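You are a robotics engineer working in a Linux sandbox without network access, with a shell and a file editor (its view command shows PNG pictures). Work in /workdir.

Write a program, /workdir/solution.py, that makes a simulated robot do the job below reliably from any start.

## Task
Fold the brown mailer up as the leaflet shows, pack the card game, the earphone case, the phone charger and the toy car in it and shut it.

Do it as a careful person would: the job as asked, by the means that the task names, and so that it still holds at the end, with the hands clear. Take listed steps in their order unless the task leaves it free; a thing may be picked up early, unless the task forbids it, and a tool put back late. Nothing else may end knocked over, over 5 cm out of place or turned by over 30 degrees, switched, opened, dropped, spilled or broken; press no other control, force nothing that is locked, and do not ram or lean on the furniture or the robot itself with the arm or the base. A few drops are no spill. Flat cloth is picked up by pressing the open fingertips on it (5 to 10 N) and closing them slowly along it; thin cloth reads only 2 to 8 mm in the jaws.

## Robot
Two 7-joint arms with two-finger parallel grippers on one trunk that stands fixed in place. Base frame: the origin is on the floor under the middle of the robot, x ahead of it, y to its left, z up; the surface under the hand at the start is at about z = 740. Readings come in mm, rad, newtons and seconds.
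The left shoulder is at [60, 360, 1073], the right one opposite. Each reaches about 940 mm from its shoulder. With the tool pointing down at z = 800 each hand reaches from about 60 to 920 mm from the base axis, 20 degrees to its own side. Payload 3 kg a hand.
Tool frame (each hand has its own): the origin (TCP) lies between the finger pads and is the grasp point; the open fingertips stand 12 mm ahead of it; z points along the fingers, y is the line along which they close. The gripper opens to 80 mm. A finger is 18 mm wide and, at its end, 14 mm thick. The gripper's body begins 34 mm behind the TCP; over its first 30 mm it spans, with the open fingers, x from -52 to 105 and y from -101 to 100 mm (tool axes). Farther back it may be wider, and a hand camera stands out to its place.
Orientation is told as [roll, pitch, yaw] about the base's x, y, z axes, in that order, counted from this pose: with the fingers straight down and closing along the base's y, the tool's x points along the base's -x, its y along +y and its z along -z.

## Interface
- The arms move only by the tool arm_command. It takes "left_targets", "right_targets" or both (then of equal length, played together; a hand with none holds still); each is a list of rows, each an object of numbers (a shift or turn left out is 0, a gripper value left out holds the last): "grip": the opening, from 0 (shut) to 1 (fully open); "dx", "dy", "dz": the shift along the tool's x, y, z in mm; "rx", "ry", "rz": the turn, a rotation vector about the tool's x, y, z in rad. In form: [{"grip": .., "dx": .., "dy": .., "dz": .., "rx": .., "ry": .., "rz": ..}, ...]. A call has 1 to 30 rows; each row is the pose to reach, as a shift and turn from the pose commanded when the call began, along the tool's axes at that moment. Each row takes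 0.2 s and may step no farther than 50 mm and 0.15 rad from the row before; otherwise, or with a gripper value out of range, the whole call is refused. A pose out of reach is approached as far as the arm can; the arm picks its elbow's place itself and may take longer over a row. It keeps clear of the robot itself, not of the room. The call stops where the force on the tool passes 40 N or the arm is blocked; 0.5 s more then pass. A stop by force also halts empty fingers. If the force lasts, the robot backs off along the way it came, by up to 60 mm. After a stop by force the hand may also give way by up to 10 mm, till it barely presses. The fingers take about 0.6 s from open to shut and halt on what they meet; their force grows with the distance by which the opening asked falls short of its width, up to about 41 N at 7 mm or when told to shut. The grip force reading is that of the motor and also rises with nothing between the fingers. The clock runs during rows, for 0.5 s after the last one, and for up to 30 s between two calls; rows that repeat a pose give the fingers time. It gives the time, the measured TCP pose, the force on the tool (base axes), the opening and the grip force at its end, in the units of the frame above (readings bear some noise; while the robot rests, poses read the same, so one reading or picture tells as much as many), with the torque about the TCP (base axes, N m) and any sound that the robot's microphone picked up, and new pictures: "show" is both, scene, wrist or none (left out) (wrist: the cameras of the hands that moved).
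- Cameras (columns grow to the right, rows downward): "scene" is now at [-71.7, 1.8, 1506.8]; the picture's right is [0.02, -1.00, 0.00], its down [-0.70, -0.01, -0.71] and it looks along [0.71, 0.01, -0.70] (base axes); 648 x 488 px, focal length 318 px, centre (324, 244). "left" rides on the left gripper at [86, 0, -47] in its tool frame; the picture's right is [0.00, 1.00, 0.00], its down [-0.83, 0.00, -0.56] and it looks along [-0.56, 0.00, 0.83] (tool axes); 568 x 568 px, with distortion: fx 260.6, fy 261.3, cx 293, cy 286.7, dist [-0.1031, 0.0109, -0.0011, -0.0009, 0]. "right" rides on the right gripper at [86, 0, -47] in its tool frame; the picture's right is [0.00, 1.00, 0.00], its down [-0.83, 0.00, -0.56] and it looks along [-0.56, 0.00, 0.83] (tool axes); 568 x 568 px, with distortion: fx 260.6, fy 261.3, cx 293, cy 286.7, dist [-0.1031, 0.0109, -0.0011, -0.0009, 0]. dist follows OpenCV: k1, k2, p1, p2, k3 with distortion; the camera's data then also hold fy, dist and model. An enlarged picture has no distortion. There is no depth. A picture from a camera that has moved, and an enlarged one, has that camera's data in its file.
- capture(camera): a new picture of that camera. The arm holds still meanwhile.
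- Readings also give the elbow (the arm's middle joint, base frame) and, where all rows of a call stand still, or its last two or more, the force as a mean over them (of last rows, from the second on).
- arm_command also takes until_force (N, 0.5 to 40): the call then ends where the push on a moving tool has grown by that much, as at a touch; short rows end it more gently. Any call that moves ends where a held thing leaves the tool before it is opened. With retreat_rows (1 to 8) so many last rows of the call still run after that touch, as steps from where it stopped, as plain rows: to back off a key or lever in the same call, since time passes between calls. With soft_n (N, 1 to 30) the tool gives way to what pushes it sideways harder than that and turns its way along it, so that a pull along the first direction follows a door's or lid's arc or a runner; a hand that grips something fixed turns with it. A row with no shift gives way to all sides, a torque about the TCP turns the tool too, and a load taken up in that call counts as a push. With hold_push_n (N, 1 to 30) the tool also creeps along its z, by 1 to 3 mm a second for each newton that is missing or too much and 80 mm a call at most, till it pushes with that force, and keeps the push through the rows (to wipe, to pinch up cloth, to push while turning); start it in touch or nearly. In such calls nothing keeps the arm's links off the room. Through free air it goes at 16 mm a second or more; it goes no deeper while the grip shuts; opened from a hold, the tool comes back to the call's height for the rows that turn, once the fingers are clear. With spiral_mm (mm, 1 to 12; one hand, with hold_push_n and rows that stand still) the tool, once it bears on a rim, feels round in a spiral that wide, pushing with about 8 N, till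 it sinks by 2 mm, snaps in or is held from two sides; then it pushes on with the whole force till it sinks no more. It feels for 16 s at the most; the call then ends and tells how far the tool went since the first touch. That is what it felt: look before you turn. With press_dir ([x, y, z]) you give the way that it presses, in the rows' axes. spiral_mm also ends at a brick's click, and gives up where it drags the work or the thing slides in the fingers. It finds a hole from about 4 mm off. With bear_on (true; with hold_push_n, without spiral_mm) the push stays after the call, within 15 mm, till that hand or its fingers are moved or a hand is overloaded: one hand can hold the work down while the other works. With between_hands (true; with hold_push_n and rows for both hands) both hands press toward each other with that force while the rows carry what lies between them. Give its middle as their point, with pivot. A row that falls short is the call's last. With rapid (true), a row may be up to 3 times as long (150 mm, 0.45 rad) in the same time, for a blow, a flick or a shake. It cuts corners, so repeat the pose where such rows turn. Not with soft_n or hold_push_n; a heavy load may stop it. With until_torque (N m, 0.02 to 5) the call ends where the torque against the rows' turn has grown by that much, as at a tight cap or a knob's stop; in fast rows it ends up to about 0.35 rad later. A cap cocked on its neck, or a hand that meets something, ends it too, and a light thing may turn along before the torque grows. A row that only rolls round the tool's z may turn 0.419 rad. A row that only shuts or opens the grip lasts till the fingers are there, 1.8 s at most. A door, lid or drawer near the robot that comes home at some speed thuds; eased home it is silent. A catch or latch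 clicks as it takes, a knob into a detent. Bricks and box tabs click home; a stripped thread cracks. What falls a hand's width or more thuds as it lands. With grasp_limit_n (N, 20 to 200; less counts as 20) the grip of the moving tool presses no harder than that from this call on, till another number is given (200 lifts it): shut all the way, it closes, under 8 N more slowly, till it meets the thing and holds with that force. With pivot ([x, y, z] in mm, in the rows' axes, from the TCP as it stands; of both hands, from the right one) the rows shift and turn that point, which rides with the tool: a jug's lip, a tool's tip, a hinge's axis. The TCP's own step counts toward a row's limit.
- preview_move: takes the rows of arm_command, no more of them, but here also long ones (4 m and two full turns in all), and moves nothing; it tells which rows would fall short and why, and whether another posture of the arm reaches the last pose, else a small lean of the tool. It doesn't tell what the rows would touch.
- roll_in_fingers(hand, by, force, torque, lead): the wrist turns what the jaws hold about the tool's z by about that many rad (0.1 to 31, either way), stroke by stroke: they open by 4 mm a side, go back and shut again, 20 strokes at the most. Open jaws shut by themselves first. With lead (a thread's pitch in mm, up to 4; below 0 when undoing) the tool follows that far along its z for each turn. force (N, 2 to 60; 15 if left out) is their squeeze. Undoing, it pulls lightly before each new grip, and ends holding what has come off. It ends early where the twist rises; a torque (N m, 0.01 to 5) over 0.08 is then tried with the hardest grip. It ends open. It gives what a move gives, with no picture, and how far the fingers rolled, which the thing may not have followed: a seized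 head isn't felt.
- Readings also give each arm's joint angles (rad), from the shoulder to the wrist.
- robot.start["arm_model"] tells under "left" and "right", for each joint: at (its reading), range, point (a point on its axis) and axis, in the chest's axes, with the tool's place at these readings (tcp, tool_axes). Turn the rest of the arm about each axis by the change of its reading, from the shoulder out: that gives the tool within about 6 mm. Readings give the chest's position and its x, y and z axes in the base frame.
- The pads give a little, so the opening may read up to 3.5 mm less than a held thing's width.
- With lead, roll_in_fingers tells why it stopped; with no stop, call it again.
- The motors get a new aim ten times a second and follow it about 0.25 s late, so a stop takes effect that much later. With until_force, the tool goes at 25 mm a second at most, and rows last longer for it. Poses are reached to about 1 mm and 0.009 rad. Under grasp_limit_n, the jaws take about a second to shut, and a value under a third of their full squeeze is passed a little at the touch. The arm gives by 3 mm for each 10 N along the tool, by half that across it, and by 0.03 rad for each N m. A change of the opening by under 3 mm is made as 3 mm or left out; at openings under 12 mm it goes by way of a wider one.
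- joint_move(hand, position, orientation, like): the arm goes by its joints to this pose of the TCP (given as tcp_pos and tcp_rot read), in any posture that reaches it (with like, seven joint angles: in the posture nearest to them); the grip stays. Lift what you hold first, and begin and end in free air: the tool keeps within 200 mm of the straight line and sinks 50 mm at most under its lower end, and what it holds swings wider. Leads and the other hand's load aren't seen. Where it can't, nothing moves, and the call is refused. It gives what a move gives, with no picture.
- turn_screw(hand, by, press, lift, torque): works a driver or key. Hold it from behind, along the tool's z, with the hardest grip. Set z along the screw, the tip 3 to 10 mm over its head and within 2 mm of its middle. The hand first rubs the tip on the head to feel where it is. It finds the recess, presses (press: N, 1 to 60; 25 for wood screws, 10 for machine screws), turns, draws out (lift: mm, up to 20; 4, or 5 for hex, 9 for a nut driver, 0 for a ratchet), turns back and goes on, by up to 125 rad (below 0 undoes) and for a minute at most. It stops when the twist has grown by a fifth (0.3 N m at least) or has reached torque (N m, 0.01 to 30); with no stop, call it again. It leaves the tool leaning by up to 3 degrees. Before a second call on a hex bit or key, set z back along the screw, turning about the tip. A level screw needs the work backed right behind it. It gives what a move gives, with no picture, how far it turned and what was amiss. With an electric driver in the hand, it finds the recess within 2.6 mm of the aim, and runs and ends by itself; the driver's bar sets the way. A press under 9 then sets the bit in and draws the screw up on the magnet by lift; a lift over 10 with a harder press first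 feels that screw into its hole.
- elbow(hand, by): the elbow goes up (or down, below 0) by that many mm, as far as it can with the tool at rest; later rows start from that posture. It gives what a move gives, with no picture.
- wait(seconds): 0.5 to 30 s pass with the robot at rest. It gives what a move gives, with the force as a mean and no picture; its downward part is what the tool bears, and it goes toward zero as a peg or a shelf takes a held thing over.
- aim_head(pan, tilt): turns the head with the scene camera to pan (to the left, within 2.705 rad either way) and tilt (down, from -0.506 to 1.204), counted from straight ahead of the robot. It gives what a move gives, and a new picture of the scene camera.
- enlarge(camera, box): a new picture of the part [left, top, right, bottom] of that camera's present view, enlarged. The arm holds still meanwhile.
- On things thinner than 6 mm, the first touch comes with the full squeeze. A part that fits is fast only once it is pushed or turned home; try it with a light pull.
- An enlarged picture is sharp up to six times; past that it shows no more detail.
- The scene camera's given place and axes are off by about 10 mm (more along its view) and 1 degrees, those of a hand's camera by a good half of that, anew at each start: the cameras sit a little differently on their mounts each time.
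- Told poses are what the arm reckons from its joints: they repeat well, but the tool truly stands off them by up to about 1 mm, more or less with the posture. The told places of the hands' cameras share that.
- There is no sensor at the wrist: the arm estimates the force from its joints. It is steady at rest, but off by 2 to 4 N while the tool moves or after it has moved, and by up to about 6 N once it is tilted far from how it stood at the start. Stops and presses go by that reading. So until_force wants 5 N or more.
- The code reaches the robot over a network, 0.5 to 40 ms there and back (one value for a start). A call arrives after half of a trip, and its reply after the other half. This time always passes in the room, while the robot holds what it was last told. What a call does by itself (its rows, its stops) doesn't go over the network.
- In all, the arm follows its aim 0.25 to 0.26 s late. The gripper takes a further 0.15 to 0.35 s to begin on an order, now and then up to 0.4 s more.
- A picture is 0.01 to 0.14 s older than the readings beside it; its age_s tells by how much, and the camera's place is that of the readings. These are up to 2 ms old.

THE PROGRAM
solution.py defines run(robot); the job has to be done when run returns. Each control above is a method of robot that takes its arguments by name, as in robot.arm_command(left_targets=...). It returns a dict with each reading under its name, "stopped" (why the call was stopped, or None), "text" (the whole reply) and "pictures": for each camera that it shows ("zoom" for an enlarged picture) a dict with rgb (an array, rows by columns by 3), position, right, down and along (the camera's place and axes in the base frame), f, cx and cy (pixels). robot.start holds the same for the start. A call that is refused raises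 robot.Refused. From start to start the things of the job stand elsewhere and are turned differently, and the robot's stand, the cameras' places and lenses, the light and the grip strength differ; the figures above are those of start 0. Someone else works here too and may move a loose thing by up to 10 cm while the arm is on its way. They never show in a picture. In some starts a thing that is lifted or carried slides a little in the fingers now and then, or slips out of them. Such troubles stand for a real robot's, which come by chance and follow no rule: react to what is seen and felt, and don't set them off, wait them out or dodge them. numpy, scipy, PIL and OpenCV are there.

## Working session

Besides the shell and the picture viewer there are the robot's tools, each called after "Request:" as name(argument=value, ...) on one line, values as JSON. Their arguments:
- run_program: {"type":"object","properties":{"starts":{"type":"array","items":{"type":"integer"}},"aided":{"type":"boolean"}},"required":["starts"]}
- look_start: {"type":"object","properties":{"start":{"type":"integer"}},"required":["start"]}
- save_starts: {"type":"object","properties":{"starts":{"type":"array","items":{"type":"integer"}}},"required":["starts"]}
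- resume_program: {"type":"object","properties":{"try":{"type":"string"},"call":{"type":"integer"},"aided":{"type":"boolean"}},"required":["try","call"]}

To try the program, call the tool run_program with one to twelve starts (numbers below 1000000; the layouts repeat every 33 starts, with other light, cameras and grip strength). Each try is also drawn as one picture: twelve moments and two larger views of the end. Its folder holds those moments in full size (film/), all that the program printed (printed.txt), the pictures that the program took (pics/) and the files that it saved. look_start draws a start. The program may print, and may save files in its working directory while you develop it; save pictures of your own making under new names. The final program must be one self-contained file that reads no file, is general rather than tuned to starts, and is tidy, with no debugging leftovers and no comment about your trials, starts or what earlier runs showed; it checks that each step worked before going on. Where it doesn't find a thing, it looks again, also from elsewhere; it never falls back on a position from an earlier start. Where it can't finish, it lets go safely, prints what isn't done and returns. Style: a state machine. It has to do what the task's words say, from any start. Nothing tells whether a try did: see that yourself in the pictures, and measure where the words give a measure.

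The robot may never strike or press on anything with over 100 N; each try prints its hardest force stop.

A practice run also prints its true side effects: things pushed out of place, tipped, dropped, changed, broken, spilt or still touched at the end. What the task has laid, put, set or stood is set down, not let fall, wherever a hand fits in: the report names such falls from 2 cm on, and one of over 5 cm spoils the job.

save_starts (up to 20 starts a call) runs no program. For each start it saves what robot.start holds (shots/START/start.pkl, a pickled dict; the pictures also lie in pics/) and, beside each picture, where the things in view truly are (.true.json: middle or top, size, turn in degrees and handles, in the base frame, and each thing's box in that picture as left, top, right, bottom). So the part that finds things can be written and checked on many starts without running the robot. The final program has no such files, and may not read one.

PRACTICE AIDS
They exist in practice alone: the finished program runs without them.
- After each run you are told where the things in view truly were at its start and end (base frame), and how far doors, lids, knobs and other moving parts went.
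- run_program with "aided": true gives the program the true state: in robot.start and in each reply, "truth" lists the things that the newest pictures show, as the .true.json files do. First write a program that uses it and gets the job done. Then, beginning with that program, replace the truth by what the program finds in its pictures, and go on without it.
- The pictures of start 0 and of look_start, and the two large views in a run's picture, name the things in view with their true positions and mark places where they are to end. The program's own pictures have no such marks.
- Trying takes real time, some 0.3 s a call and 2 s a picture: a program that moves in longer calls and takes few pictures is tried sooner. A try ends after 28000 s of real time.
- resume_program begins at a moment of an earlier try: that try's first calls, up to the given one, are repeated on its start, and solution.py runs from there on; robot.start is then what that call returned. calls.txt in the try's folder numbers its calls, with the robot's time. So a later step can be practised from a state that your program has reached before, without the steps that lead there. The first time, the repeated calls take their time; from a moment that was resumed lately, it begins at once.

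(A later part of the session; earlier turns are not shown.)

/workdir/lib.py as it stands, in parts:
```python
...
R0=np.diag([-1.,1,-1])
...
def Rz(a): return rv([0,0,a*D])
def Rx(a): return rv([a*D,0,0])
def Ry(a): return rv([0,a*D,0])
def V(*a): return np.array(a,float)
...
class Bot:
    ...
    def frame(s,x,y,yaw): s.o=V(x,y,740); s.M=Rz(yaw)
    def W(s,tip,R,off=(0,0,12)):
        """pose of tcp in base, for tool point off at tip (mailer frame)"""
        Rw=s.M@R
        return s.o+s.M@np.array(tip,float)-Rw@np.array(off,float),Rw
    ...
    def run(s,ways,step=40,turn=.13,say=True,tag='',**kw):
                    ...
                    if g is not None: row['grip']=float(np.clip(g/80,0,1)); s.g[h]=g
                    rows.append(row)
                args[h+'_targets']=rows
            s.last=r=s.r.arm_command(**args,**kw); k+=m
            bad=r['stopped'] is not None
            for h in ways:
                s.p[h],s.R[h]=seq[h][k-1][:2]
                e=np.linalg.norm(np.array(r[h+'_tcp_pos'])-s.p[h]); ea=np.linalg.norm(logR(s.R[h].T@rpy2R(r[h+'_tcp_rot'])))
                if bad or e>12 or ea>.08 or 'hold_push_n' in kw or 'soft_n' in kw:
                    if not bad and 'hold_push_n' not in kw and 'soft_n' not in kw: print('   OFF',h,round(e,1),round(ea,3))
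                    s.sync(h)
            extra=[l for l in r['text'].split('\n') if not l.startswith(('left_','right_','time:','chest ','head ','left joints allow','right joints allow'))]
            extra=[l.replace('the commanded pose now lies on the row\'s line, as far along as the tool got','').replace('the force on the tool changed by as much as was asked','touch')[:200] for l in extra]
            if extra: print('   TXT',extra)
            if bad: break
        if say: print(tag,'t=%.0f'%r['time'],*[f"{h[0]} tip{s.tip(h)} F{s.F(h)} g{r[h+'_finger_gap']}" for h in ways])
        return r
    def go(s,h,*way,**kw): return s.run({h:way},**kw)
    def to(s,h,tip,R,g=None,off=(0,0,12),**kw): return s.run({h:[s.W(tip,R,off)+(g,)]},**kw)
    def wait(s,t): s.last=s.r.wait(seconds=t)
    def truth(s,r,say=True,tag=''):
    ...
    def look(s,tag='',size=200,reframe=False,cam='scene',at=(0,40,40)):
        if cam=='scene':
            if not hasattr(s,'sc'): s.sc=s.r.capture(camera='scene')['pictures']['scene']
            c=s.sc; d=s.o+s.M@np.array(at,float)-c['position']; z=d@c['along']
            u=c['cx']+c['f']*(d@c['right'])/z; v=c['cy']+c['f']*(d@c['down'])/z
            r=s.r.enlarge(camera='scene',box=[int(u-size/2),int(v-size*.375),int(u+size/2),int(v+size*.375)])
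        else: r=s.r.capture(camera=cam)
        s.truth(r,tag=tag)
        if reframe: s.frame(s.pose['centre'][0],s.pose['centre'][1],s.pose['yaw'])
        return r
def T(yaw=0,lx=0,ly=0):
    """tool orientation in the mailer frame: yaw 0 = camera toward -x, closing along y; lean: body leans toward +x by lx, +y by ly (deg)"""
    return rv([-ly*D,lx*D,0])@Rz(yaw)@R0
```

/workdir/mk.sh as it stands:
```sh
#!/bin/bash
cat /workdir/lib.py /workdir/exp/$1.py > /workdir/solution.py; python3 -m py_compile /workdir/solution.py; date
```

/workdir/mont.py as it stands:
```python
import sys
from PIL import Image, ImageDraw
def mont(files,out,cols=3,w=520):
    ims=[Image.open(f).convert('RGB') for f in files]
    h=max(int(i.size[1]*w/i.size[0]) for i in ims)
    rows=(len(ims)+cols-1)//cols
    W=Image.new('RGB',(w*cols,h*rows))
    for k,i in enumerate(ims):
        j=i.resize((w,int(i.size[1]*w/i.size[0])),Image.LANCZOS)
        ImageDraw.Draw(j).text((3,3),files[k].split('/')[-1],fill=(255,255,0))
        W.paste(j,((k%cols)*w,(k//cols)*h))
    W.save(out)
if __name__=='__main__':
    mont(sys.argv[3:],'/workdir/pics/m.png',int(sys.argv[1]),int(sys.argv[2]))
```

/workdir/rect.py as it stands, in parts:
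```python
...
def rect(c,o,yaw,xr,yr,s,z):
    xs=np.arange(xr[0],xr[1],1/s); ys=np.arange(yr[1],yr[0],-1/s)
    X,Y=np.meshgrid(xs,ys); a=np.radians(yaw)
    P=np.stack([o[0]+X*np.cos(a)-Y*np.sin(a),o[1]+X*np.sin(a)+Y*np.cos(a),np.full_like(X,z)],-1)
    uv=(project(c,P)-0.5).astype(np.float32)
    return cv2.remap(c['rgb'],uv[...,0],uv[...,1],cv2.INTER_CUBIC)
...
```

Request:
run_program(starts=[1], aided=true)

```text
start 1: the program crashed; ended at 13 s after 8 calls; force stops 0; side effects: parcel is still touched; picture: runs/007_start1/film.png
truly, at the start (base frame, mm): brown mailer middle [601.0, 210.0, 741.0], turned -100.0 degrees; card game middle [588.0, -143.0, 753.0], turned 113.0 degrees; brown mailer inside top [605.0, 210.0, 743.0], turned -100.0 degrees; earphone case middle [627.0, -212.0, 755.0], turned -156.0 degrees; phone charger middle [714.0, -170.0, 755.0], turned -162.0 degrees; toy car middle [678.0, -95.0, 754.0], turned -146.0 degrees; lost property tray middle [653.0, -154.0, 748.0], turned 118.0 degrees; brown mailer front wall middle [517.0, 225.0, 741.0], turned to 0.0 degrees (shut 90.0, open 0.0); brown mailer right front ear middle [498.0, 112.0, 741.0], turned to -0.0 degrees (shut 90.0, open 0.0); brown mailer right outer wall middle [579.0, 90.0, 741.0], turned to -0.0 degrees (shut 90.0, open 0.0); brown mailer right wall top middle [573.0, 58.0, 741.0], turned to 0.0 degrees (shut 90.0, open 0.0); brown mailer left front ear middle [538.0, 338.0, 741.0], turned to -0.0 degrees (shut 90.0, open 0.0); brown mailer back wall middle [685.0, 195.0, 741.0], turned to -0.0 degrees (shut 90.0, open 0.0); brown mailer right inner wall middle [568.0, 26.0, 741.0], turned to 0.0 degrees (shut 90.0, open 0.0); brown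 mailer left outer wall middle [622.0, 331.0, 741.0], turned to -0.0 degrees (shut 90.0, open 0.0); brown mailer right back ear middle [663.0, 82.0, 741.0], turned to 0.0 degrees (shut 90.0, open 0.0)
truly, at the end (base frame, mm): brown mailer middle [602.0, 211.0, 741.0], turned -100.0 degrees; card game middle [588.0, -143.0, 753.0], turned 113.0 degrees; brown mailer inside top [606.0, 210.0, 743.0], turned -100.0 degrees; earphone case middle [627.0, -212.0, 755.0], turned -156.0 degrees; phone charger middle [714.0, -170.0, 755.0], turned -162.0 degrees; toy car middle [678.0, -95.0, 754.0], turned -146.0 degrees; brown mailer left front ear middle [540.0, 339.0, 742.0], turned to 0.0 degrees (shut 90.0, open 0.0); brown mailer back wall middle [686.0, 195.0, 741.0], turned to 0.0 degrees (shut 90.0, open 0.0); brown mailer front wall middle [518.0, 226.0, 742.0], turned to 1.1 degrees (shut 90.0, open 0.0); brown mailer right back ear middle [664.0, 83.0, 742.0], turned to 0.0 degrees (shut 90.0, open 0.0); brown mailer right outer wall middle [580.0, 90.0, 742.0], turned to 0.0 degrees (shut 90.0, open 0.0); brown mailer right wall top middle [574.0, 58.0, 742.0], turned to -0.0 degrees (shut 90.0, open 0.0); brown mailer left outer wall middle [624.0, 331.0, 742.0], turned to 0.0 degrees (shut 90.0, open 0.0); brown mailer right front ear middle [498.0, 113.0, 742.0], turned to 0.0 degrees (shut 90.0, open 0.0); brown mailer lid middle [768.0, 180.0, 741.0], turned to 0.0 degrees (shut 90.0, open 0.0); brown mailer right inner wall middle [568.0, 27.0, 742.0], turned to -0.0 degrees (shut 90.0, open 0.0)
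truly, parts that move: brown mailer front wall turns from 90 (shut) to 0 (open) degrees: 0 at the start, 0 to 1.1 on the way, 1.1 at the end; brown mailer right front ear turns from 90 (shut) to 0 (open) degrees: -0 at the start, -0 to -0 on the way, 0 at the end; brown mailer right outer wall turns from 90 (shut) to 0 (open) degrees: -0 at the start, -0 to -0 on the way, 0 at the end; brown mailer right wall top turns from 90 (shut) to 0 (open) degrees: 0 at the start, 0 to 0 on the way, -0 at the end; brown mailer left front ear turns from 90 (shut) to 0 (open) degrees: -0 at the start, -0 to -0 on the way, 0 at the end; brown mailer back wall turns from 90 (shut) to 0 (open) degrees: -0 at the start, -0 to -0 on the way, 0 at the end; brown mailer right inner wall turns from 90 (shut) to 0 (open) degrees: 0 at the start, 0 to 0 on the way, -0 at the end; brown mailer left outer wall turns from 90 (shut) to 0 (open) degrees: -0 at the start, -0 to -0 on the way, 0 at the end
 t=10 r tip[43.7 35.8  3.3] F[ 2.3 -3.4 12.9] g50.2 l tip[ -70.  -128.4    0.4] F[-0.2  0.2  2.9] g0.0
[0.494, 1.225, 0.429, 1.009, -0.489, 0.995, -2.033]
 t=11 l tip[ -70.1 -122.8    0.4] F[-1.6 -3.6 -0.6] g0.0
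 t=12 l tip[ -70.4 -117.7   20.9] F[-2.9 -2.  -0.9] g0.0
  TRUTH 20 ([602.0, 211.0, 741.0], -100.0, 0) Lo=0 Ro=0 Rt=-0 Ri=-0 F=1 B=0 lid=0 LFe=0 RFe=0 RBe=0
Traceback (most recent call last):
  File "solution.py", line 118, in run
    if a['F']<10: return
       ~^^^^^
KeyError: 'F'
```

```bash
cd /workdir && sed -i 's/        s.truth(r,tag=tag)/        a=s.truth(r,tag=tag)/; s/^        return r\ndef T//' lib.py && python3 - <<'EOF'
s=open('/workdir/lib.py').read()
s=s.replace("s.pose['yaw'])\n        return r\n","s.pose['yaw'])\n        return a\n")
open('/workdir/lib.py','w').write(s)
EOF
cat > exp/e4.py <<'EOF'
def run(robot):
    b=Bot(robot); b.truth(robot.start,say=False); b.frame(*b.pose['centre'][:2],b.pose['yaw'])
    Rl=T(0); x=-72
    Rr=T(270)
    b.run({'left':[b.W((x,-150,130),Rl)+(0,)]},say=False)
    b.run({'right':[b.W((70,30,100),Rr)+(24,),b.W((70,30,12),Rr)],'left':[b.W((x,-132,30),Rl),b.W((x,-132,8),Rl)]},say=False)
    b.run({'right':[b.W((70,30,-10),Rr)],'left':[b.W((x,-132,0),Rl)]},step=6)
    y0=-124.5
    b.to('left',(x,y0,0),Rl,step=3)
    arc=lambda a:b.W((x,y0+58*(1-np.cos(a*D)),58*np.sin(a*D)),Rl)
    b.go('left',*[arc(a) for a in (3,6,10,15,20)])
    a=b.look('20')
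    if a.get('F',0)<10: return
    b.go('left',*[arc(a) for a in (25,30,35,40,45)])
    b.look('45')
    b.to('left',(x,-135,35),Rl,step=8,say=False); a=b.look('rel')
    b.wait(2); a=b.look('rel')
EOF
./mk.sh e4
```

```text
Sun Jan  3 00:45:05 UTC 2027
```

Request:
run_program(starts=[1], aided=true)

```text
start 1: the program ran to its end; ended at 14 s after 8 calls; force stops 0; side effects: parcel is still touched; parcel right side is still touched; picture: runs/008_start1/film.png
truly, at the start (base frame, mm): brown mailer middle [601.0, 210.0, 741.0], turned -100.0 degrees; card game middle [588.0, -143.0, 753.0], turned 113.0 degrees; brown mailer inside top [605.0, 210.0, 743.0], turned -100.0 degrees; earphone case middle [627.0, -212.0, 755.0], turned -156.0 degrees; phone charger middle [714.0, -170.0, 755.0], turned -162.0 degrees; toy car middle [678.0, -95.0, 754.0], turned -146.0 degrees; lost property tray middle [653.0, -154.0, 748.0], turned 118.0 degrees; brown mailer front wall middle [517.0, 225.0, 741.0], turned to 0.0 degrees (shut 90.0, open 0.0); brown mailer right front ear middle [498.0, 112.0, 741.0], turned to -0.0 degrees (shut 90.0, open 0.0); brown mailer right outer wall middle [579.0, 90.0, 741.0], turned to -0.0 degrees (shut 90.0, open 0.0); brown mailer right wall top middle [573.0, 58.0, 741.0], turned to 0.0 degrees (shut 90.0, open 0.0); brown mailer left front ear middle [538.0, 338.0, 741.0], turned to -0.0 degrees (shut 90.0, open 0.0); brown mailer back wall middle [685.0, 195.0, 741.0], turned to -0.0 degrees (shut 90.0, open 0.0); brown mailer right inner wall middle [568.0, 26.0, 741.0], turned to 0.0 degrees (shut 90.0, open 0.0); brown mailer left outer wall middle [622.0, 331.0, 741.0], turned to -0.0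 degrees (shut 90.0, open 0.0); brown mailer right back ear middle [663.0, 82.0, 741.0], turned to 0.0 degrees (shut 90.0, open 0.0)
truly, at the end (base frame, mm): brown mailer middle [603.0, 212.0, 741.0], turned -101.0 degrees; card game middle [588.0, -143.0, 753.0], turned 113.0 degrees; brown mailer inside top [607.0, 211.0, 743.0], turned -101.0 degrees; earphone case middle [627.0, -212.0, 755.0], turned -156.0 degrees; phone charger middle [714.0, -170.0, 755.0], turned -162.0 degrees; toy car middle [678.0, -95.0, 754.0], turned -146.0 degrees; brown mailer right outer wall middle [581.0, 91.0, 741.0], turned to 0.0 degrees (shut 90.0, open 0.0); brown mailer left front ear middle [541.0, 340.0, 742.0], turned to 0.0 degrees (shut 90.0, open 0.0); brown mailer right back ear middle [665.0, 83.0, 742.0], turned to 0.0 degrees (shut 90.0, open 0.0); brown mailer front wall middle [519.0, 227.0, 742.0], turned to 0.5 degrees (shut 90.0, open 0.0); brown mailer back wall middle [687.0, 196.0, 741.0], turned to 0.0 degrees (shut 90.0, open 0.0); brown mailer right wall top middle [575.0, 59.0, 742.0], turned to 0.0 degrees (shut 90.0, open 0.0); brown mailer right inner wall middle [569.0, 28.0, 742.0], turned to 0.0 degrees (shut 90.0, open 0.0); brown mailer right front ear middle [499.0, 114.0, 742.0], turned to 0.0 degrees (shut 90.0, open 0.0); brown mailer left outer wall middle [625.0, 332.0, 742.0], turned to 0.0 degrees (shut 90.0, open 0.0); brown mailer right lid wing middle [752.0, 79.0, 742.0], turned to 0.0 degrees (shut 90.0, open 0.0)
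truly, parts that move: brown mailer front wall turns from 90 (shut) to 0 (open) degrees: 0 at the start, 0 to 0.5 on the way, 0.5 at the end; brown mailer right front ear turns from 90 (shut) to 0 (open) degrees: -0 at the start, -0 to -0 on the way, 0 at the end; brown mailer right outer wall turns from 90 (shut) to 0 (open) degrees: -0 at the start, -0 to -0 on the way, 0 at the end; brown mailer right wall top turns from 90 (shut) to 0 (open) degrees: 0 at the start, 0 to 0 on the way, 0 at the end; brown mailer left front ear turns from 90 (shut) to 0 (open) degrees: -0 at the start, -0 to -0 on the way, 0 at the end; brown mailer back wall turns from 90 (shut) to 0 (open) degrees: -0 at the start, -0 to -0 on the way, 0 at the end; brown mailer right inner wall turns from 90 (shut) to 0 (open) degrees: 0 at the start, 0 to 0 on the way, 0 at the end; brown mailer left outer wall turns from 90 (shut) to 0 (open) degrees: -0 at the start, -0 to -0 on the way, 0 at the end
   OFF right 13.3 0.007
 t=11 r tip[68.6 31.3  3.2] F[ 5.4 -6.  24.2] g23.9 l tip[ -72.3 -132.4    0.7] F[-2.  -0.4  0.1] g0.0
 t=12 l tip[ -72.6 -125.7    0.7] F[-2.5 -5.2  3.3] g0.0
 t=14 l tip[ -71.8 -121.5   20.2] F[-2.9 -2.7 -0.2] g0.0
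  TRUTH 20 ([603.0, 212.0, 741.0], -101.0, 0) Lo=0 Ro=0 Rt=0 Ri=0 F=0 B=0 LFe=0 RFe=0 RBe=0 Rw=0
```

```bash
cd /workdir && sed -i 's/e>12 or ea>.08/e>22 or ea>.1/' lib.py && cat > exp/e5.py <<'EOF'
def run(robot):
    b=Bot(robot); b.truth(robot.start,say=False); b.frame(*b.pose['centre'][:2],b.pose['yaw'])
    x=-40
    def pose(th,g,press):
        t=th*D
        O=V(x,-56.5-58*np.cos(t)-1.5*np.sin(t),1.5+58*np.sin(t)-1.5*np.cos(t))
        ph=np.arcsin((O[2]-3)/(g+11))/D
        R=T(0,0,ph)
        return b.W(O-V(0,0,press),R,off=(0,-g/2,12))+(g,)
    R=T(0,0,-2)
    b.go('left',b.W((x,-117,100),R,off=(0,-40,12))+(80,),b.W((x,-117,8),R,off=(0,-40,12)),say=False)
    b.go('left',b.W((x,-117,-8),R,off=(0,-40,12)),step=5)
    b.go('left',*[pose(0,74,8)]*4)
    b.go('left',*[pose(a,g,p) for a,g,p in ((4,74,7),(8,71,6),(12,71,5),(16,71,5),(20,68,5))])
    a=b.look('20')
    if a.get('F',0)<10: return
    b.go('left',*[pose(a,g,p) for a,g,p in ((25,68,4),(30,65,4),(35,65,4),(40,62,4),(45,59,4))])
    b.look('45')
    p,R,_=pose(45,59,-4)
    b.go('left',*[(p+b.M@V(0,-10,0),R,80)]*4); b.look('rel')
    b.wait(2); a=b.look('rel')
EOF
./mk.sh e5
```

```text
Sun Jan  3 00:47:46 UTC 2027
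```

Request:
run_program(starts=[1], aided=true)

```text
start 1: the program ran to its end; ended at 9 s after 6 calls; force stops 0; side effects: parcel is still touched; picture: runs/009_start1/film.png
truly, at the start (base frame, mm): brown mailer middle [601.0, 210.0, 741.0], turned -100.0 degrees; card game middle [588.0, -143.0, 753.0], turned 113.0 degrees; brown mailer inside top [605.0, 210.0, 743.0], turned -100.0 degrees; earphone case middle [627.0, -212.0, 755.0], turned -156.0 degrees; phone charger middle [714.0, -170.0, 755.0], turned -162.0 degrees; toy car middle [678.0, -95.0, 754.0], turned -146.0 degrees; lost property tray middle [653.0, -154.0, 748.0], turned 118.0 degrees; brown mailer front wall middle [517.0, 225.0, 741.0], turned to 0.0 degrees (shut 90.0, open 0.0); brown mailer right front ear middle [498.0, 112.0, 741.0], turned to -0.0 degrees (shut 90.0, open 0.0); brown mailer right outer wall middle [579.0, 90.0, 741.0], turned to -0.0 degrees (shut 90.0, open 0.0); brown mailer right wall top middle [573.0, 58.0, 741.0], turned to 0.0 degrees (shut 90.0, open 0.0); brown mailer left front ear middle [538.0, 338.0, 741.0], turned to -0.0 degrees (shut 90.0, open 0.0); brown mailer back wall middle [685.0, 195.0, 741.0], turned to -0.0 degrees (shut 90.0, open 0.0); brown mailer right inner wall middle [568.0, 26.0, 741.0], turned to 0.0 degrees (shut 90.0, open 0.0); brown mailer left outer wall middle [622.0, 331.0, 741.0], turned to -0.0 degrees (shut 90.0, open 0.0); brown mailer right back ear middle [663.0, 82.0, 741.0], turned to 0.0 degrees (shut 90.0, open 0.0)
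truly, at the end (base frame, mm): brown mailer middle [601.0, 209.0, 741.0], turned -100.0 degrees; card game middle [588.0, -143.0, 753.0], turned 113.0 degrees; brown mailer inside top [605.0, 209.0, 743.0], turned -100.0 degrees; earphone case middle [627.0, -212.0, 755.0], turned -156.0 degrees; phone charger middle [714.0, -170.0, 755.0], turned -162.0 degrees; toy car middle [678.0, -95.0, 754.0], turned -146.0 degrees; brown mailer front wall middle [517.0, 224.0, 742.0], turned to 0.1 degrees (shut 90.0, open 0.0); brown mailer left front ear middle [538.0, 337.0, 742.0], turned to 0.0 degrees (shut 90.0, open 0.0); brown mailer left outer wall middle [622.0, 330.0, 742.0], turned to 0.0 degrees (shut 90.0, open 0.0); brown mailer left wall top middle [628.0, 362.0, 742.0], turned to 0.0 degrees (shut 90.0, open 0.0); brown mailer right front ear middle [497.0, 111.0, 742.0], turned to 0.0 degrees (shut 90.0, open 0.0); brown mailer back wall middle [685.0, 194.0, 742.0], turned to 0.0 degrees (shut 90.0, open 0.0); brown mailer left inner wall middle [634.0, 393.0, 742.0], turned to 0.0 degrees (shut 90.0, open 0.0); brown mailer left back ear middle [704.0, 307.0, 742.0], turned to 0.0 degrees (shut 90.0, open 0.0); brown mailer right outer wall middle [579.0, 89.0, 742.0], turned to 0.0 degrees (shut 90.0, open 0.0); brown mailer right wall top middle [573.0, 57.0, 742.0], turned to -0.0 degrees (shut 90.0, open 0.0)
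truly, parts that move: brown mailer front wall turns from 90 (shut) to 0 (open) degrees: 0 at the start, 0 to 0.1 on the way, 0.1 at the end; brown mailer right front ear turns from 90 (shut) to 0 (open) degrees: -0 at the start, -0 to -0 on the way, 0 at the end; brown mailer right outer wall turns from 90 (shut) to 0 (open) degrees: -0 at the start, -0 to -0 on the way, 0 at the end; brown mailer right wall top turns from 90 (shut) to 0 (open) degrees: 0 at the start, 0 to 0 on the way, -0 at the end; brown mailer left front ear turns from 90 (shut) to 0 (open) degrees: -0 at the start, -0 to -0 on the way, 0 at the end; brown mailer back wall turns from 90 (shut) to 0 (open) degrees: -0 at the start, -0 to -0 on the way, 0 at the end; brown mailer right inner wall turns from 90 (shut) to 0 (open) degrees: 0 at the start, 0 to 0 on the way, 0 at the end; brown mailer left outer wall turns from 90 (shut) to 0 (open) degrees: -0 at the start, -0 to -0 on the way, 0 at the end
 t=5 l tip[-40.6 -76.3   1.8] F[-2.9 -4.6 22. ] g80.0
 t=7 l tip[-40.5 -76.2   1.8] F[-2.9 -5.5 23.7] g74.5
 t=8 l tip[-40.2 -74.7  12.2] F[-2.7  1.9  7.8] g68.2
  TRUTH 20 ([601.0, 209.0, 741.0], -100.0, 0) Lo=0 Lt=0 Li=0 Ro=0 Rt=-0 F=0 B=0 LFe=0 RFe=0 LBe=0
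```

```bash
cd /workdir
cat > exp/e6.py <<'EOF'
def run(robot):
    b=Bot(robot); b.truth(robot.start,say=False); b.frame(*b.pose['centre'][:2],b.pose['yaw'])
    robot.enlarge(camera='left',box=[100,370,200,470])
    b.go('left',(V(560,150,1000),Rx(-90)@Rz(-90)@Ry(34.2)@R0),say=False)
    for yaw in (0,90):
        b.go('right',(V(560,10,1050),Rz(yaw)@R0,24),say=False)
        c=robot.capture(camera='left')['pictures']['left']
        d=V(*b.last['right_tcp_pos'])+V(0,0,10)-c['position']; z=d@c['along']
        u=c['cx']+c['f']*(d@c['right'])/z; v=c['cy']+c['f']*(d@c['down'])/z
        print(z,u,v,b.last['right_tcp_pos'],b.last['left_tcp_pos'])
        robot.enlarge(camera='left',box=[int(u-55),int(v-55),int(u+55),int(v+55)])
EOF
./mk.sh e6
```

```text
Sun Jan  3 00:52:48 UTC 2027
```

Request:
run_program(starts=[1], aided=true)

```text
start 1: the program ran to its end; ended at 9 s after 8 calls; force stops 0; side effects: none; picture: runs/010_start1/film.png
truly, at the start (base frame, mm): brown mailer middle [601.0, 210.0, 741.0], turned -100.0 degrees; card game middle [588.0, -143.0, 753.0], turned 113.0 degrees; brown mailer inside top [605.0, 210.0, 743.0], turned -100.0 degrees; earphone case middle [627.0, -212.0, 755.0], turned -156.0 degrees; phone charger middle [714.0, -170.0, 755.0], turned -162.0 degrees; toy car middle [678.0, -95.0, 754.0], turned -146.0 degrees; lost property tray middle [653.0, -154.0, 748.0], turned 118.0 degrees; brown mailer front wall middle [517.0, 225.0, 741.0], turned to 0.0 degrees (shut 90.0, open 0.0); brown mailer right front ear middle [498.0, 112.0, 741.0], turned to -0.0 degrees (shut 90.0, open 0.0); brown mailer right outer wall middle [579.0, 90.0, 741.0], turned to -0.0 degrees (shut 90.0, open 0.0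); brown mailer right wall top middle [573.0, 58.0, 741.0], turned to 0.0 degrees (shut 90.0, open 0.0); brown mailer left front ear middle [538.0, 338.0, 741.0], turned to -0.0 degrees (shut 90.0, open 0.0); brown mailer back wall middle [685.0, 195.0, 741.0], turned to -0.0 degrees (shut 90.0, open 0.0); brown mailer right inner wall middle [568.0, 26.0, 741.0], turned to 0.0 degrees (shut 90.0, open 0.0); brown mailer left outer wall middle [622.0, 331.0, 741.0], turned to -0.0 degrees (shut 90.0, open 0.0); brown mailer right back ear middle [663.0, 82.0, 741.0], turned to 0.0 degrees (shut 90.0, open 0.0)
truly, at the end (base frame, mm): brown mailer middle [601.0, 210.0, 741.0], turned -100.0 degrees; card game middle [588.0, -143.0, 753.0], turned 113.0 degrees; brown mailer inside top [605.0, 210.0, 743.0], turned -100.0 degrees; earphone case middle [627.0, -212.0, 755.0], turned -156.0 degrees; phone charger middle [714.0, -170.0, 755.0], turned -162.0 degrees; toy car middle [678.0, -95.0, 754.0], turned -146.0 degrees; brown mailer right outer wall middle [579.0, 90.0, 741.0], turned to -0.0 degrees (shut 90.0, open 0.0); brown mailer right front ear middle [498.0, 112.0, 741.0], turned to -0.0 degrees (shut 90.0, open 0.0); brown mailer front wall middle [517.0, 225.0, 741.0], turned to 0.0 degrees (shut 90.0, open 0.0); brown mailer right wall top middle [573.0, 58.0, 741.0], turned to 0.0 degrees (shut 90.0, open 0.0); brown mailer right inner wall middle [568.0, 26.0, 741.0], turned to 0.0 degrees (shut 90.0, open 0.0); brown mailer right back ear middle [663.0, 82.0, 741.0], turned to 0.0 degrees (shut 90.0, open 0.0); brown mailer back wall middle [685.0, 195.0, 741.0], turned to -0.0 degrees (shut 90.0, open 0.0); brown mailer left front ear middle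 [538.0, 338.0, 741.0], turned to -0.0 degrees (shut 90.0, open 0.0); brown mailer left outer wall middle [622.0, 331.0, 741.0], turned to -0.0 degrees (shut 90.0, open 0.0); brown mailer right lid wing middle [750.0, 78.0, 741.0], turned to 0.0 degrees (shut 90.0, open 0.0)
truly, parts that move: brown mailer front wall turns from 90 (shut) to 0 (open) degrees: 0 at the start, 0 to 0 on the way, 0 at the end; brown mailer right front ear turns from 90 (shut) to 0 (open) degrees: -0 at the start, -0 to -0 on the way, -0 at the end; brown mailer right outer wall turns from 90 (shut) to 0 (open) degrees: -0 at the start, -0 to -0 on the way, -0 at the end; brown mailer right wall top turns from 90 (shut) to 0 (open) degrees: 0 at the start, 0 to 0 on the way, 0 at the end; brown mailer left front ear turns from 90 (shut) to 0 (open) degrees: -0 at the start, -0 to -0 on the way, -0 at the end; brown mailer back wall turns from 90 (shut) to 0 (open) degrees: -0 at the start, -0 to -0 on the way, -0 at the end; brown mailer right inner wall turns from 90 (shut) to 0 (open) degrees: 0 at the start, 0 to 0 on the way, 0 at the end; brown mailer left outer wall turns from 90 (shut) to 0 (open) degrees: -0 at the start, -0 to -0 on the way, -0 at the end
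225.88312 293.5604530077325 406.96662325188356 [560.1, 10.8, 1050.2] [559.7, 149.9, 1000.6]
226.2127 292.9704163028867 406.3679441251531 [559.6, 10.6, 1049.9] [559.6, 150.1, 1000.6]
```

```bash
cd /workdir; python3 mont.py 3 520 $(ls $(ls -d runs/* | tail -1)/pics/*zoom.png)
```

```text
(no output)
```

View /workdir/pics/m.png

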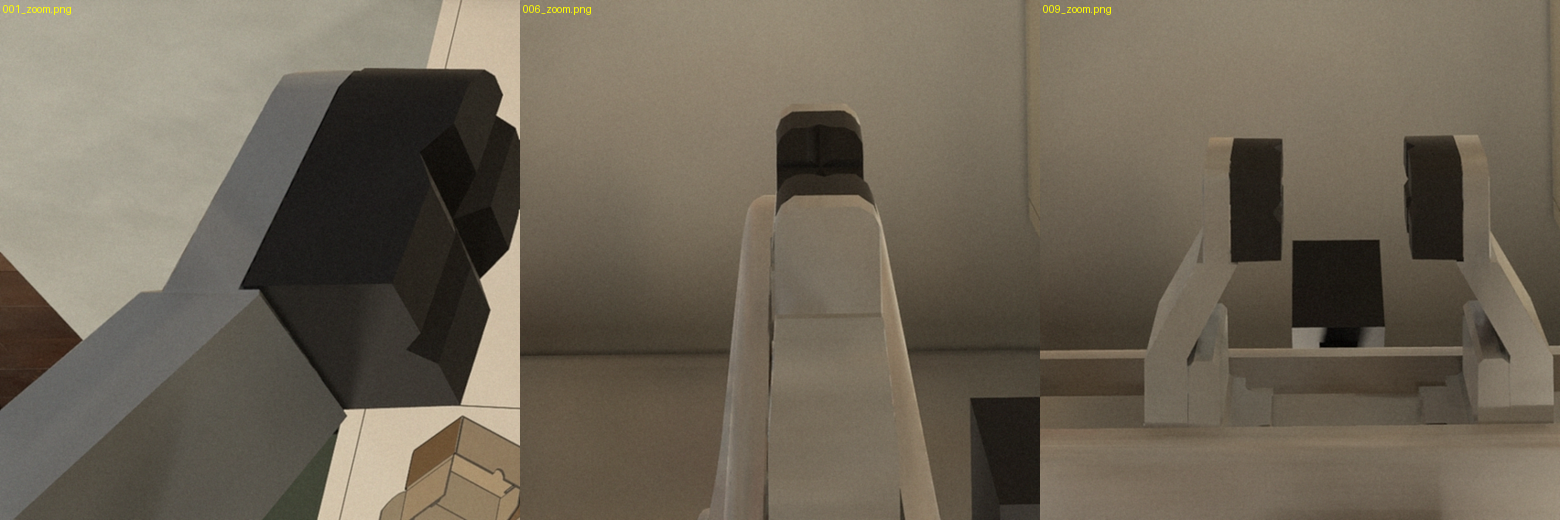

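```bash
cd /workdir && cat > exp/e5.py <<'EOF'
def run(robot):
    b=Bot(robot); b.truth(robot.start,say=False); b.frame(*b.pose['centre'][:2],b.pose['yaw'])
    x=-40
    def pose(th,g,press,inw):
        t=th*D
        O=V(x,inw-56.5-58*np.cos(t)-1.5*np.sin(t),1.5+58*np.sin(t)-1.5*np.cos(t))
        ph=np.arcsin((O[2]-3)/(g+11))/D
        R=T(0,0,ph)
        return b.W(O-V(0,0,press),R,off=(0,-g/2,12))+(g,)
    R=T(0,0,-2)
    def info(): print('   grasp',b.last['left_grasp_force'],'torque',b.last['left_torque'],'rot',b.last['left_tcp_rot'])
    b.go('left',b.W((x,-117,100),R,off=(0,-40,12))+(80,),b.W((x,-117,8),R,off=(0,-40,12)),say=False)
    b.go('left',b.W((x,-117,-8),R,off=(0,-40,12)),step=5); info()
    b.go('left',*[pose(0,70,8,2.5)]*4); info(); b.look('sq')
    for ways in (((3,67,8,4),(6,67,7,4)),((9,64,6,5.5),(12,64,6,5.5),(16,61,5,7),(20,61,5,7))):
        b.go('left',*[pose(*w) for w in ways]); info()
        a=b.look('20')
        robot.enlarge(camera='left',box=[120,340,300,520])
    if a.get('F',0)<10: return
    b.go('left',*[pose(*w) for w in ((25,58,4,8),(30,58,4,8),(35,55,4,9),(40,55,4,9))])
    b.look('40')
    p,R,_=pose(40,55,-4,0)
    b.go('left',*[(p,R,80)]*4); b.look('rel')
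    b.wait(2); a=b.look('rel')
EOF
./mk.sh e5
```

```text
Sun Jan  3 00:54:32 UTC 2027
```

Request:
run_program(starts=[1], aided=true)

```text
start 1: the program ran to its end; ended at 9 s after 11 calls; force stops 1, the hardest at 45 N; side effects: parcel is still touched; picture: runs/011_start1/film.png
truly, at the start (base frame, mm): brown mailer middle [601.0, 210.0, 741.0], turned -100.0 degrees; card game middle [588.0, -143.0, 753.0], turned 113.0 degrees; brown mailer inside top [605.0, 210.0, 743.0], turned -100.0 degrees; earphone case middle [627.0, -212.0, 755.0], turned -156.0 degrees; phone charger middle [714.0, -170.0, 755.0], turned -162.0 degrees; toy car middle [678.0, -95.0, 754.0], turned -146.0 degrees; lost property tray middle [653.0, -154.0, 748.0], turned 118.0 degrees; brown mailer front wall middle [517.0, 225.0, 741.0], turned to 0.0 degrees (shut 90.0, open 0.0); brown mailer right front ear middle [498.0, 112.0, 741.0], turned to -0.0 degrees (shut 90.0, open 0.0); brown mailer right outer wall middle [579.0, 90.0, 741.0], turned to -0.0 degrees (shut 90.0, open 0.0); brown mailer right wall top middle [573.0, 58.0, 741.0], turned to 0.0 degrees (shut 90.0, open 0.0); brown mailer left front ear middle [538.0, 338.0, 741.0], turned to -0.0 degrees (shut 90.0, open 0.0); brown mailer back wall middle [685.0, 195.0, 741.0], turned to -0.0 degrees (shut 90.0, open 0.0); brown mailer right inner wall middle [568.0, 26.0, 741.0], turned to 0.0 degrees (shut 90.0, open 0.0); brown mailer left outer wall middle [622.0, 331.0, 741.0], turned to -0.0 degrees (shut 90.0, open 0.0); brown mailer right back ear middle [663.0, 82.0, 741.0], turned to 0.0 degrees (shut 90.0, open 0.0)
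truly, at the end (base frame, mm): brown mailer middle [605.0, 208.0, 741.0], turned -101.0 degrees; card game middle [588.0, -143.0, 753.0], turned 113.0 degrees; brown mailer inside top [609.0, 207.0, 743.0], turned -101.0 degrees; earphone case middle [627.0, -212.0, 755.0], turned -156.0 degrees; phone charger middle [714.0, -170.0, 755.0], turned -162.0 degrees; toy car middle [678.0, -95.0, 754.0], turned -146.0 degrees; brown mailer front wall middle [521.0, 224.0, 742.0], turned to 1.1 degrees (shut 90.0, open 0.0); brown mailer left front ear middle [543.0, 337.0, 742.0], turned to 0.0 degrees (shut 90.0, open 0.0); brown mailer left outer wall middle [627.0, 329.0, 742.0], turned to 0.0 degrees (shut 90.0, open 0.0); brown mailer left wall top middle [633.0, 360.0, 742.0], turned to -0.0 degrees (shut 90.0, open 0.0); brown mailer right front ear middle [501.0, 111.0, 742.0], turned to 0.0 degrees (shut 90.0, open 0.0); brown mailer back wall middle [689.0, 192.0, 742.0], turned to 0.0 degrees (shut 90.0, open 0.0); brown mailer left inner wall middle [639.0, 392.0, 742.0], turned to -0.0 degrees (shut 90.0, open 0.0); brown mailer left back ear middle [708.0, 306.0, 742.0], turned to 0.0 degrees (shut 90.0, open 0.0); brown mailer right outer wall middle [582.0, 88.0, 742.0], turned to 0.0 degrees (shut 90.0, open 0.0); brown mailer right wall top middle [576.0, 56.0, 742.0], turned to -0.0 degrees (shut 90.0, open 0.0)
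truly, parts that move: brown mailer front wall turns from 90 (shut) to 0 (open) degrees: 0 at the start, 0 to 1.1 on the way, 1.1 at the end; brown mailer right front ear turns from 90 (shut) to 0 (open) degrees: -0 at the start, -0 to -0 on the way, 0 at the end; brown mailer right outer wall turns from 90 (shut) to 0 (open) degrees: -0 at the start, -0 to -0 on the way, 0 at the end; brown mailer right wall top turns from 90 (shut) to 0 (open) degrees: 0 at the start, 0 to 0 on the way, -0 at the end; brown mailer left front ear turns from 90 (shut) to 0 (open) degrees: -0 at the start, -0 to -0 on the way, 0 at the end; brown mailer back wall turns from 90 (shut) to 0 (open) degrees: -0 at the start, -0 to -0 on the way, 0 at the end; brown mailer right inner wall turns from 90 (shut) to 0 (open) degrees: 0 at the start, 0 to 0 on the way, 0 at the end; brown mailer left outer wall turns from 90 (shut) to 0 (open) degrees: -0 at the start, -0 to -0 on the way, 0 at the end
 t=5 l tip[-40.6 -76.3   1.8] F[-2.9 -4.6 22. ] g80.0
   grasp 0.1 torque [-0.24, 0.55, -0.01] rot [0.03, 0.001, -1.742]
   TXT ['stops so far: 1, the hardest at 45 N', 'stopped in row 3 (left hand): the force on the tool passed its limit at 45 N (the readings are from after the stop); the commanded pose is now the measured one']
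 t=6 l tip[-40.6 -75.1   2.2] F[-1.5 -1.   1.1] g69.9
   grasp 0.0 torque [-0.2, -0.09, -0.01] rot [0.036, 0.002, -1.742]
  TRUTH sq ([607.0, 209.0, 742.0], -101.0, 0) Lo=0 Lt=-0 Li=-0 Ro=0 Rt=-0 F=0 B=-0 LFe=0 RFe=0 LBe=0
   TXT ['stops so far: 1, the hardest at 45 N']
 t=7 l tip[-40.8 -74.2   3.6] F[-4.5  1.1 14.3] g67.7
   grasp 1.8 torque [-0.48, -0.38, -0.12] rot [-0.016, 0.0, -1.742]
  TRUTH 20 ([607.0, 209.0, 741.0], -101.0, 0) Lo=0 Lt=-0 Li=-0 Ro=0 Rt=-0 F=1 B=-0 LFe=0 RFe=0 LBe=0
   TXT ['stops so far: 1, the hardest at 45 N']
 t=9 l tip[-40.  -72.4  12.2] F[-1.9  0.7  9.7] g61.4
   grasp 0.0 torque [-0.48, -0.49, -0.13] rot [-0.218, -0.002, -1.743]
  TRUTH 20 ([605.0, 208.0, 741.0], -101.0, 0) Lo=0 Lt=-0 Li=-0 Ro=0 Rt=-0 F=1 B=0 LFe=0 RFe=0 LBe=0
```

```bash
cd /workdir; python3 mont.py 3 520 $(ls $(ls -d runs/* | tail -1)/pics/*zoom.png | tail -3)
```

```text
(no output)
```

View /workdir/pics/m.png

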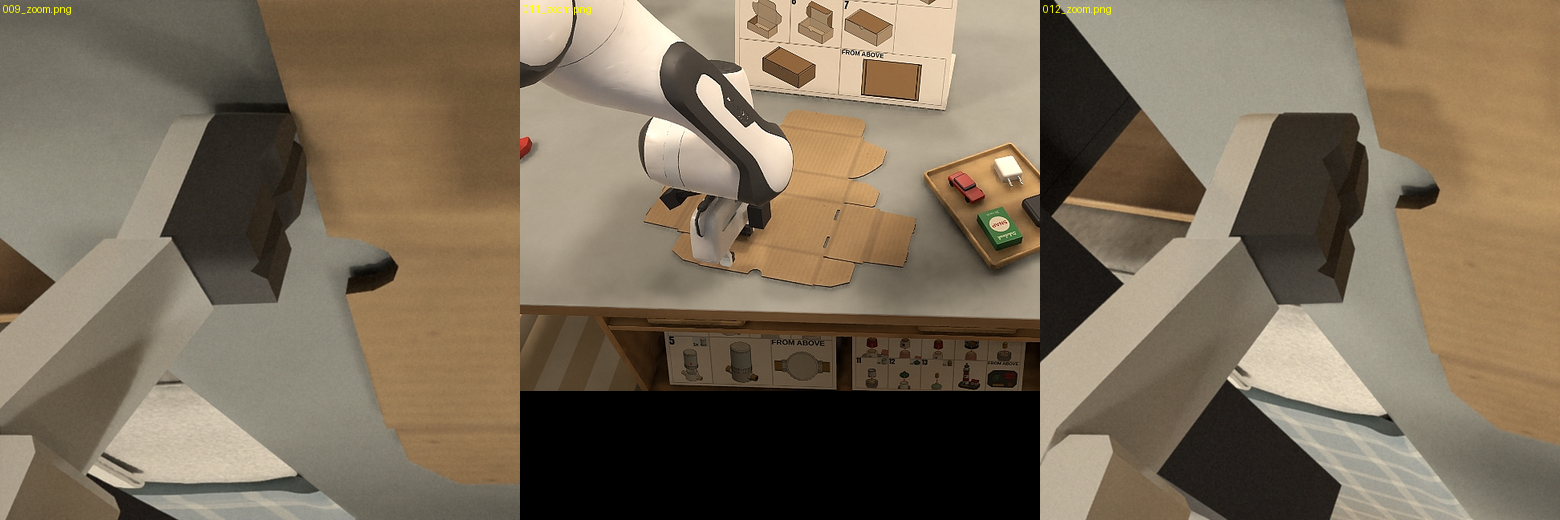

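```bash
cd /workdir && cat > exp/e7.py <<'EOF'
def run(robot):
    b=Bot(robot); b.truth(robot.start,say=False); b.frame(*b.pose['centre'][:2],b.pose['yaw'])
    Rl=T(0); x=-25; Rr=T(270); off=(0,52,12)
    b.run({'left':[b.W((x,-150,130),Rl,off)+(80,)]},say=False)
    b.run({'right':[b.W((-15,25,100),Rr)+(70,),b.W((-15,25,12),Rr)],'left':[b.W((x,-120,30),Rl,off),b.W((x,-120,8),Rl,off)]},say=False)
    b.run({'right':[b.W((-15,25,-8),Rr)],'left':[b.W((x,-120,0),Rl,off)]},step=6)
    for v in (10,16):
        b.to('left',(x,-115,0.2),Rl,off=off,step=3)
        p,R=b.p['left'],b.R['left']
        b.go('left',*[(p,R)]*5,hold_push_n=v,press_dir=[0,1,0])
        p,R=b.p['left'],b.R['left']
        b.go('left',*[(p+V(0,0,z),R) for z in (1,2,3,4.5,6,8,10,12,14,16,18,20)],hold_push_n=v,press_dir=[0,1,0])
        a=b.look('20')
        if a.get('F',0)>10: break
        b.to('left',(x,-124,8),Rl,off=off,say=False)
        b.look('',reframe=True)
        b.to('left',(x,-120,0),Rl,off=off,step=5,say=False)
    else: return
    p,R=b.p['left'],b.R['left']
    b.go('left',*[(p+b.M@V(0,58*(np.cos(20*D)-np.cos(a*D))+1,58*(np.sin(a*D)-np.sin(20*D))),R) for a in (25,30,35,40,45)])
    b.look('45')
    b.to('left',(x,-125,35),Rl,off=off,step=8,say=False); a=b.look('rel')
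    b.wait(2); a=b.look('rel')
EOF
./mk.sh e7
```

```text
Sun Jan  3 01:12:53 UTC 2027
```

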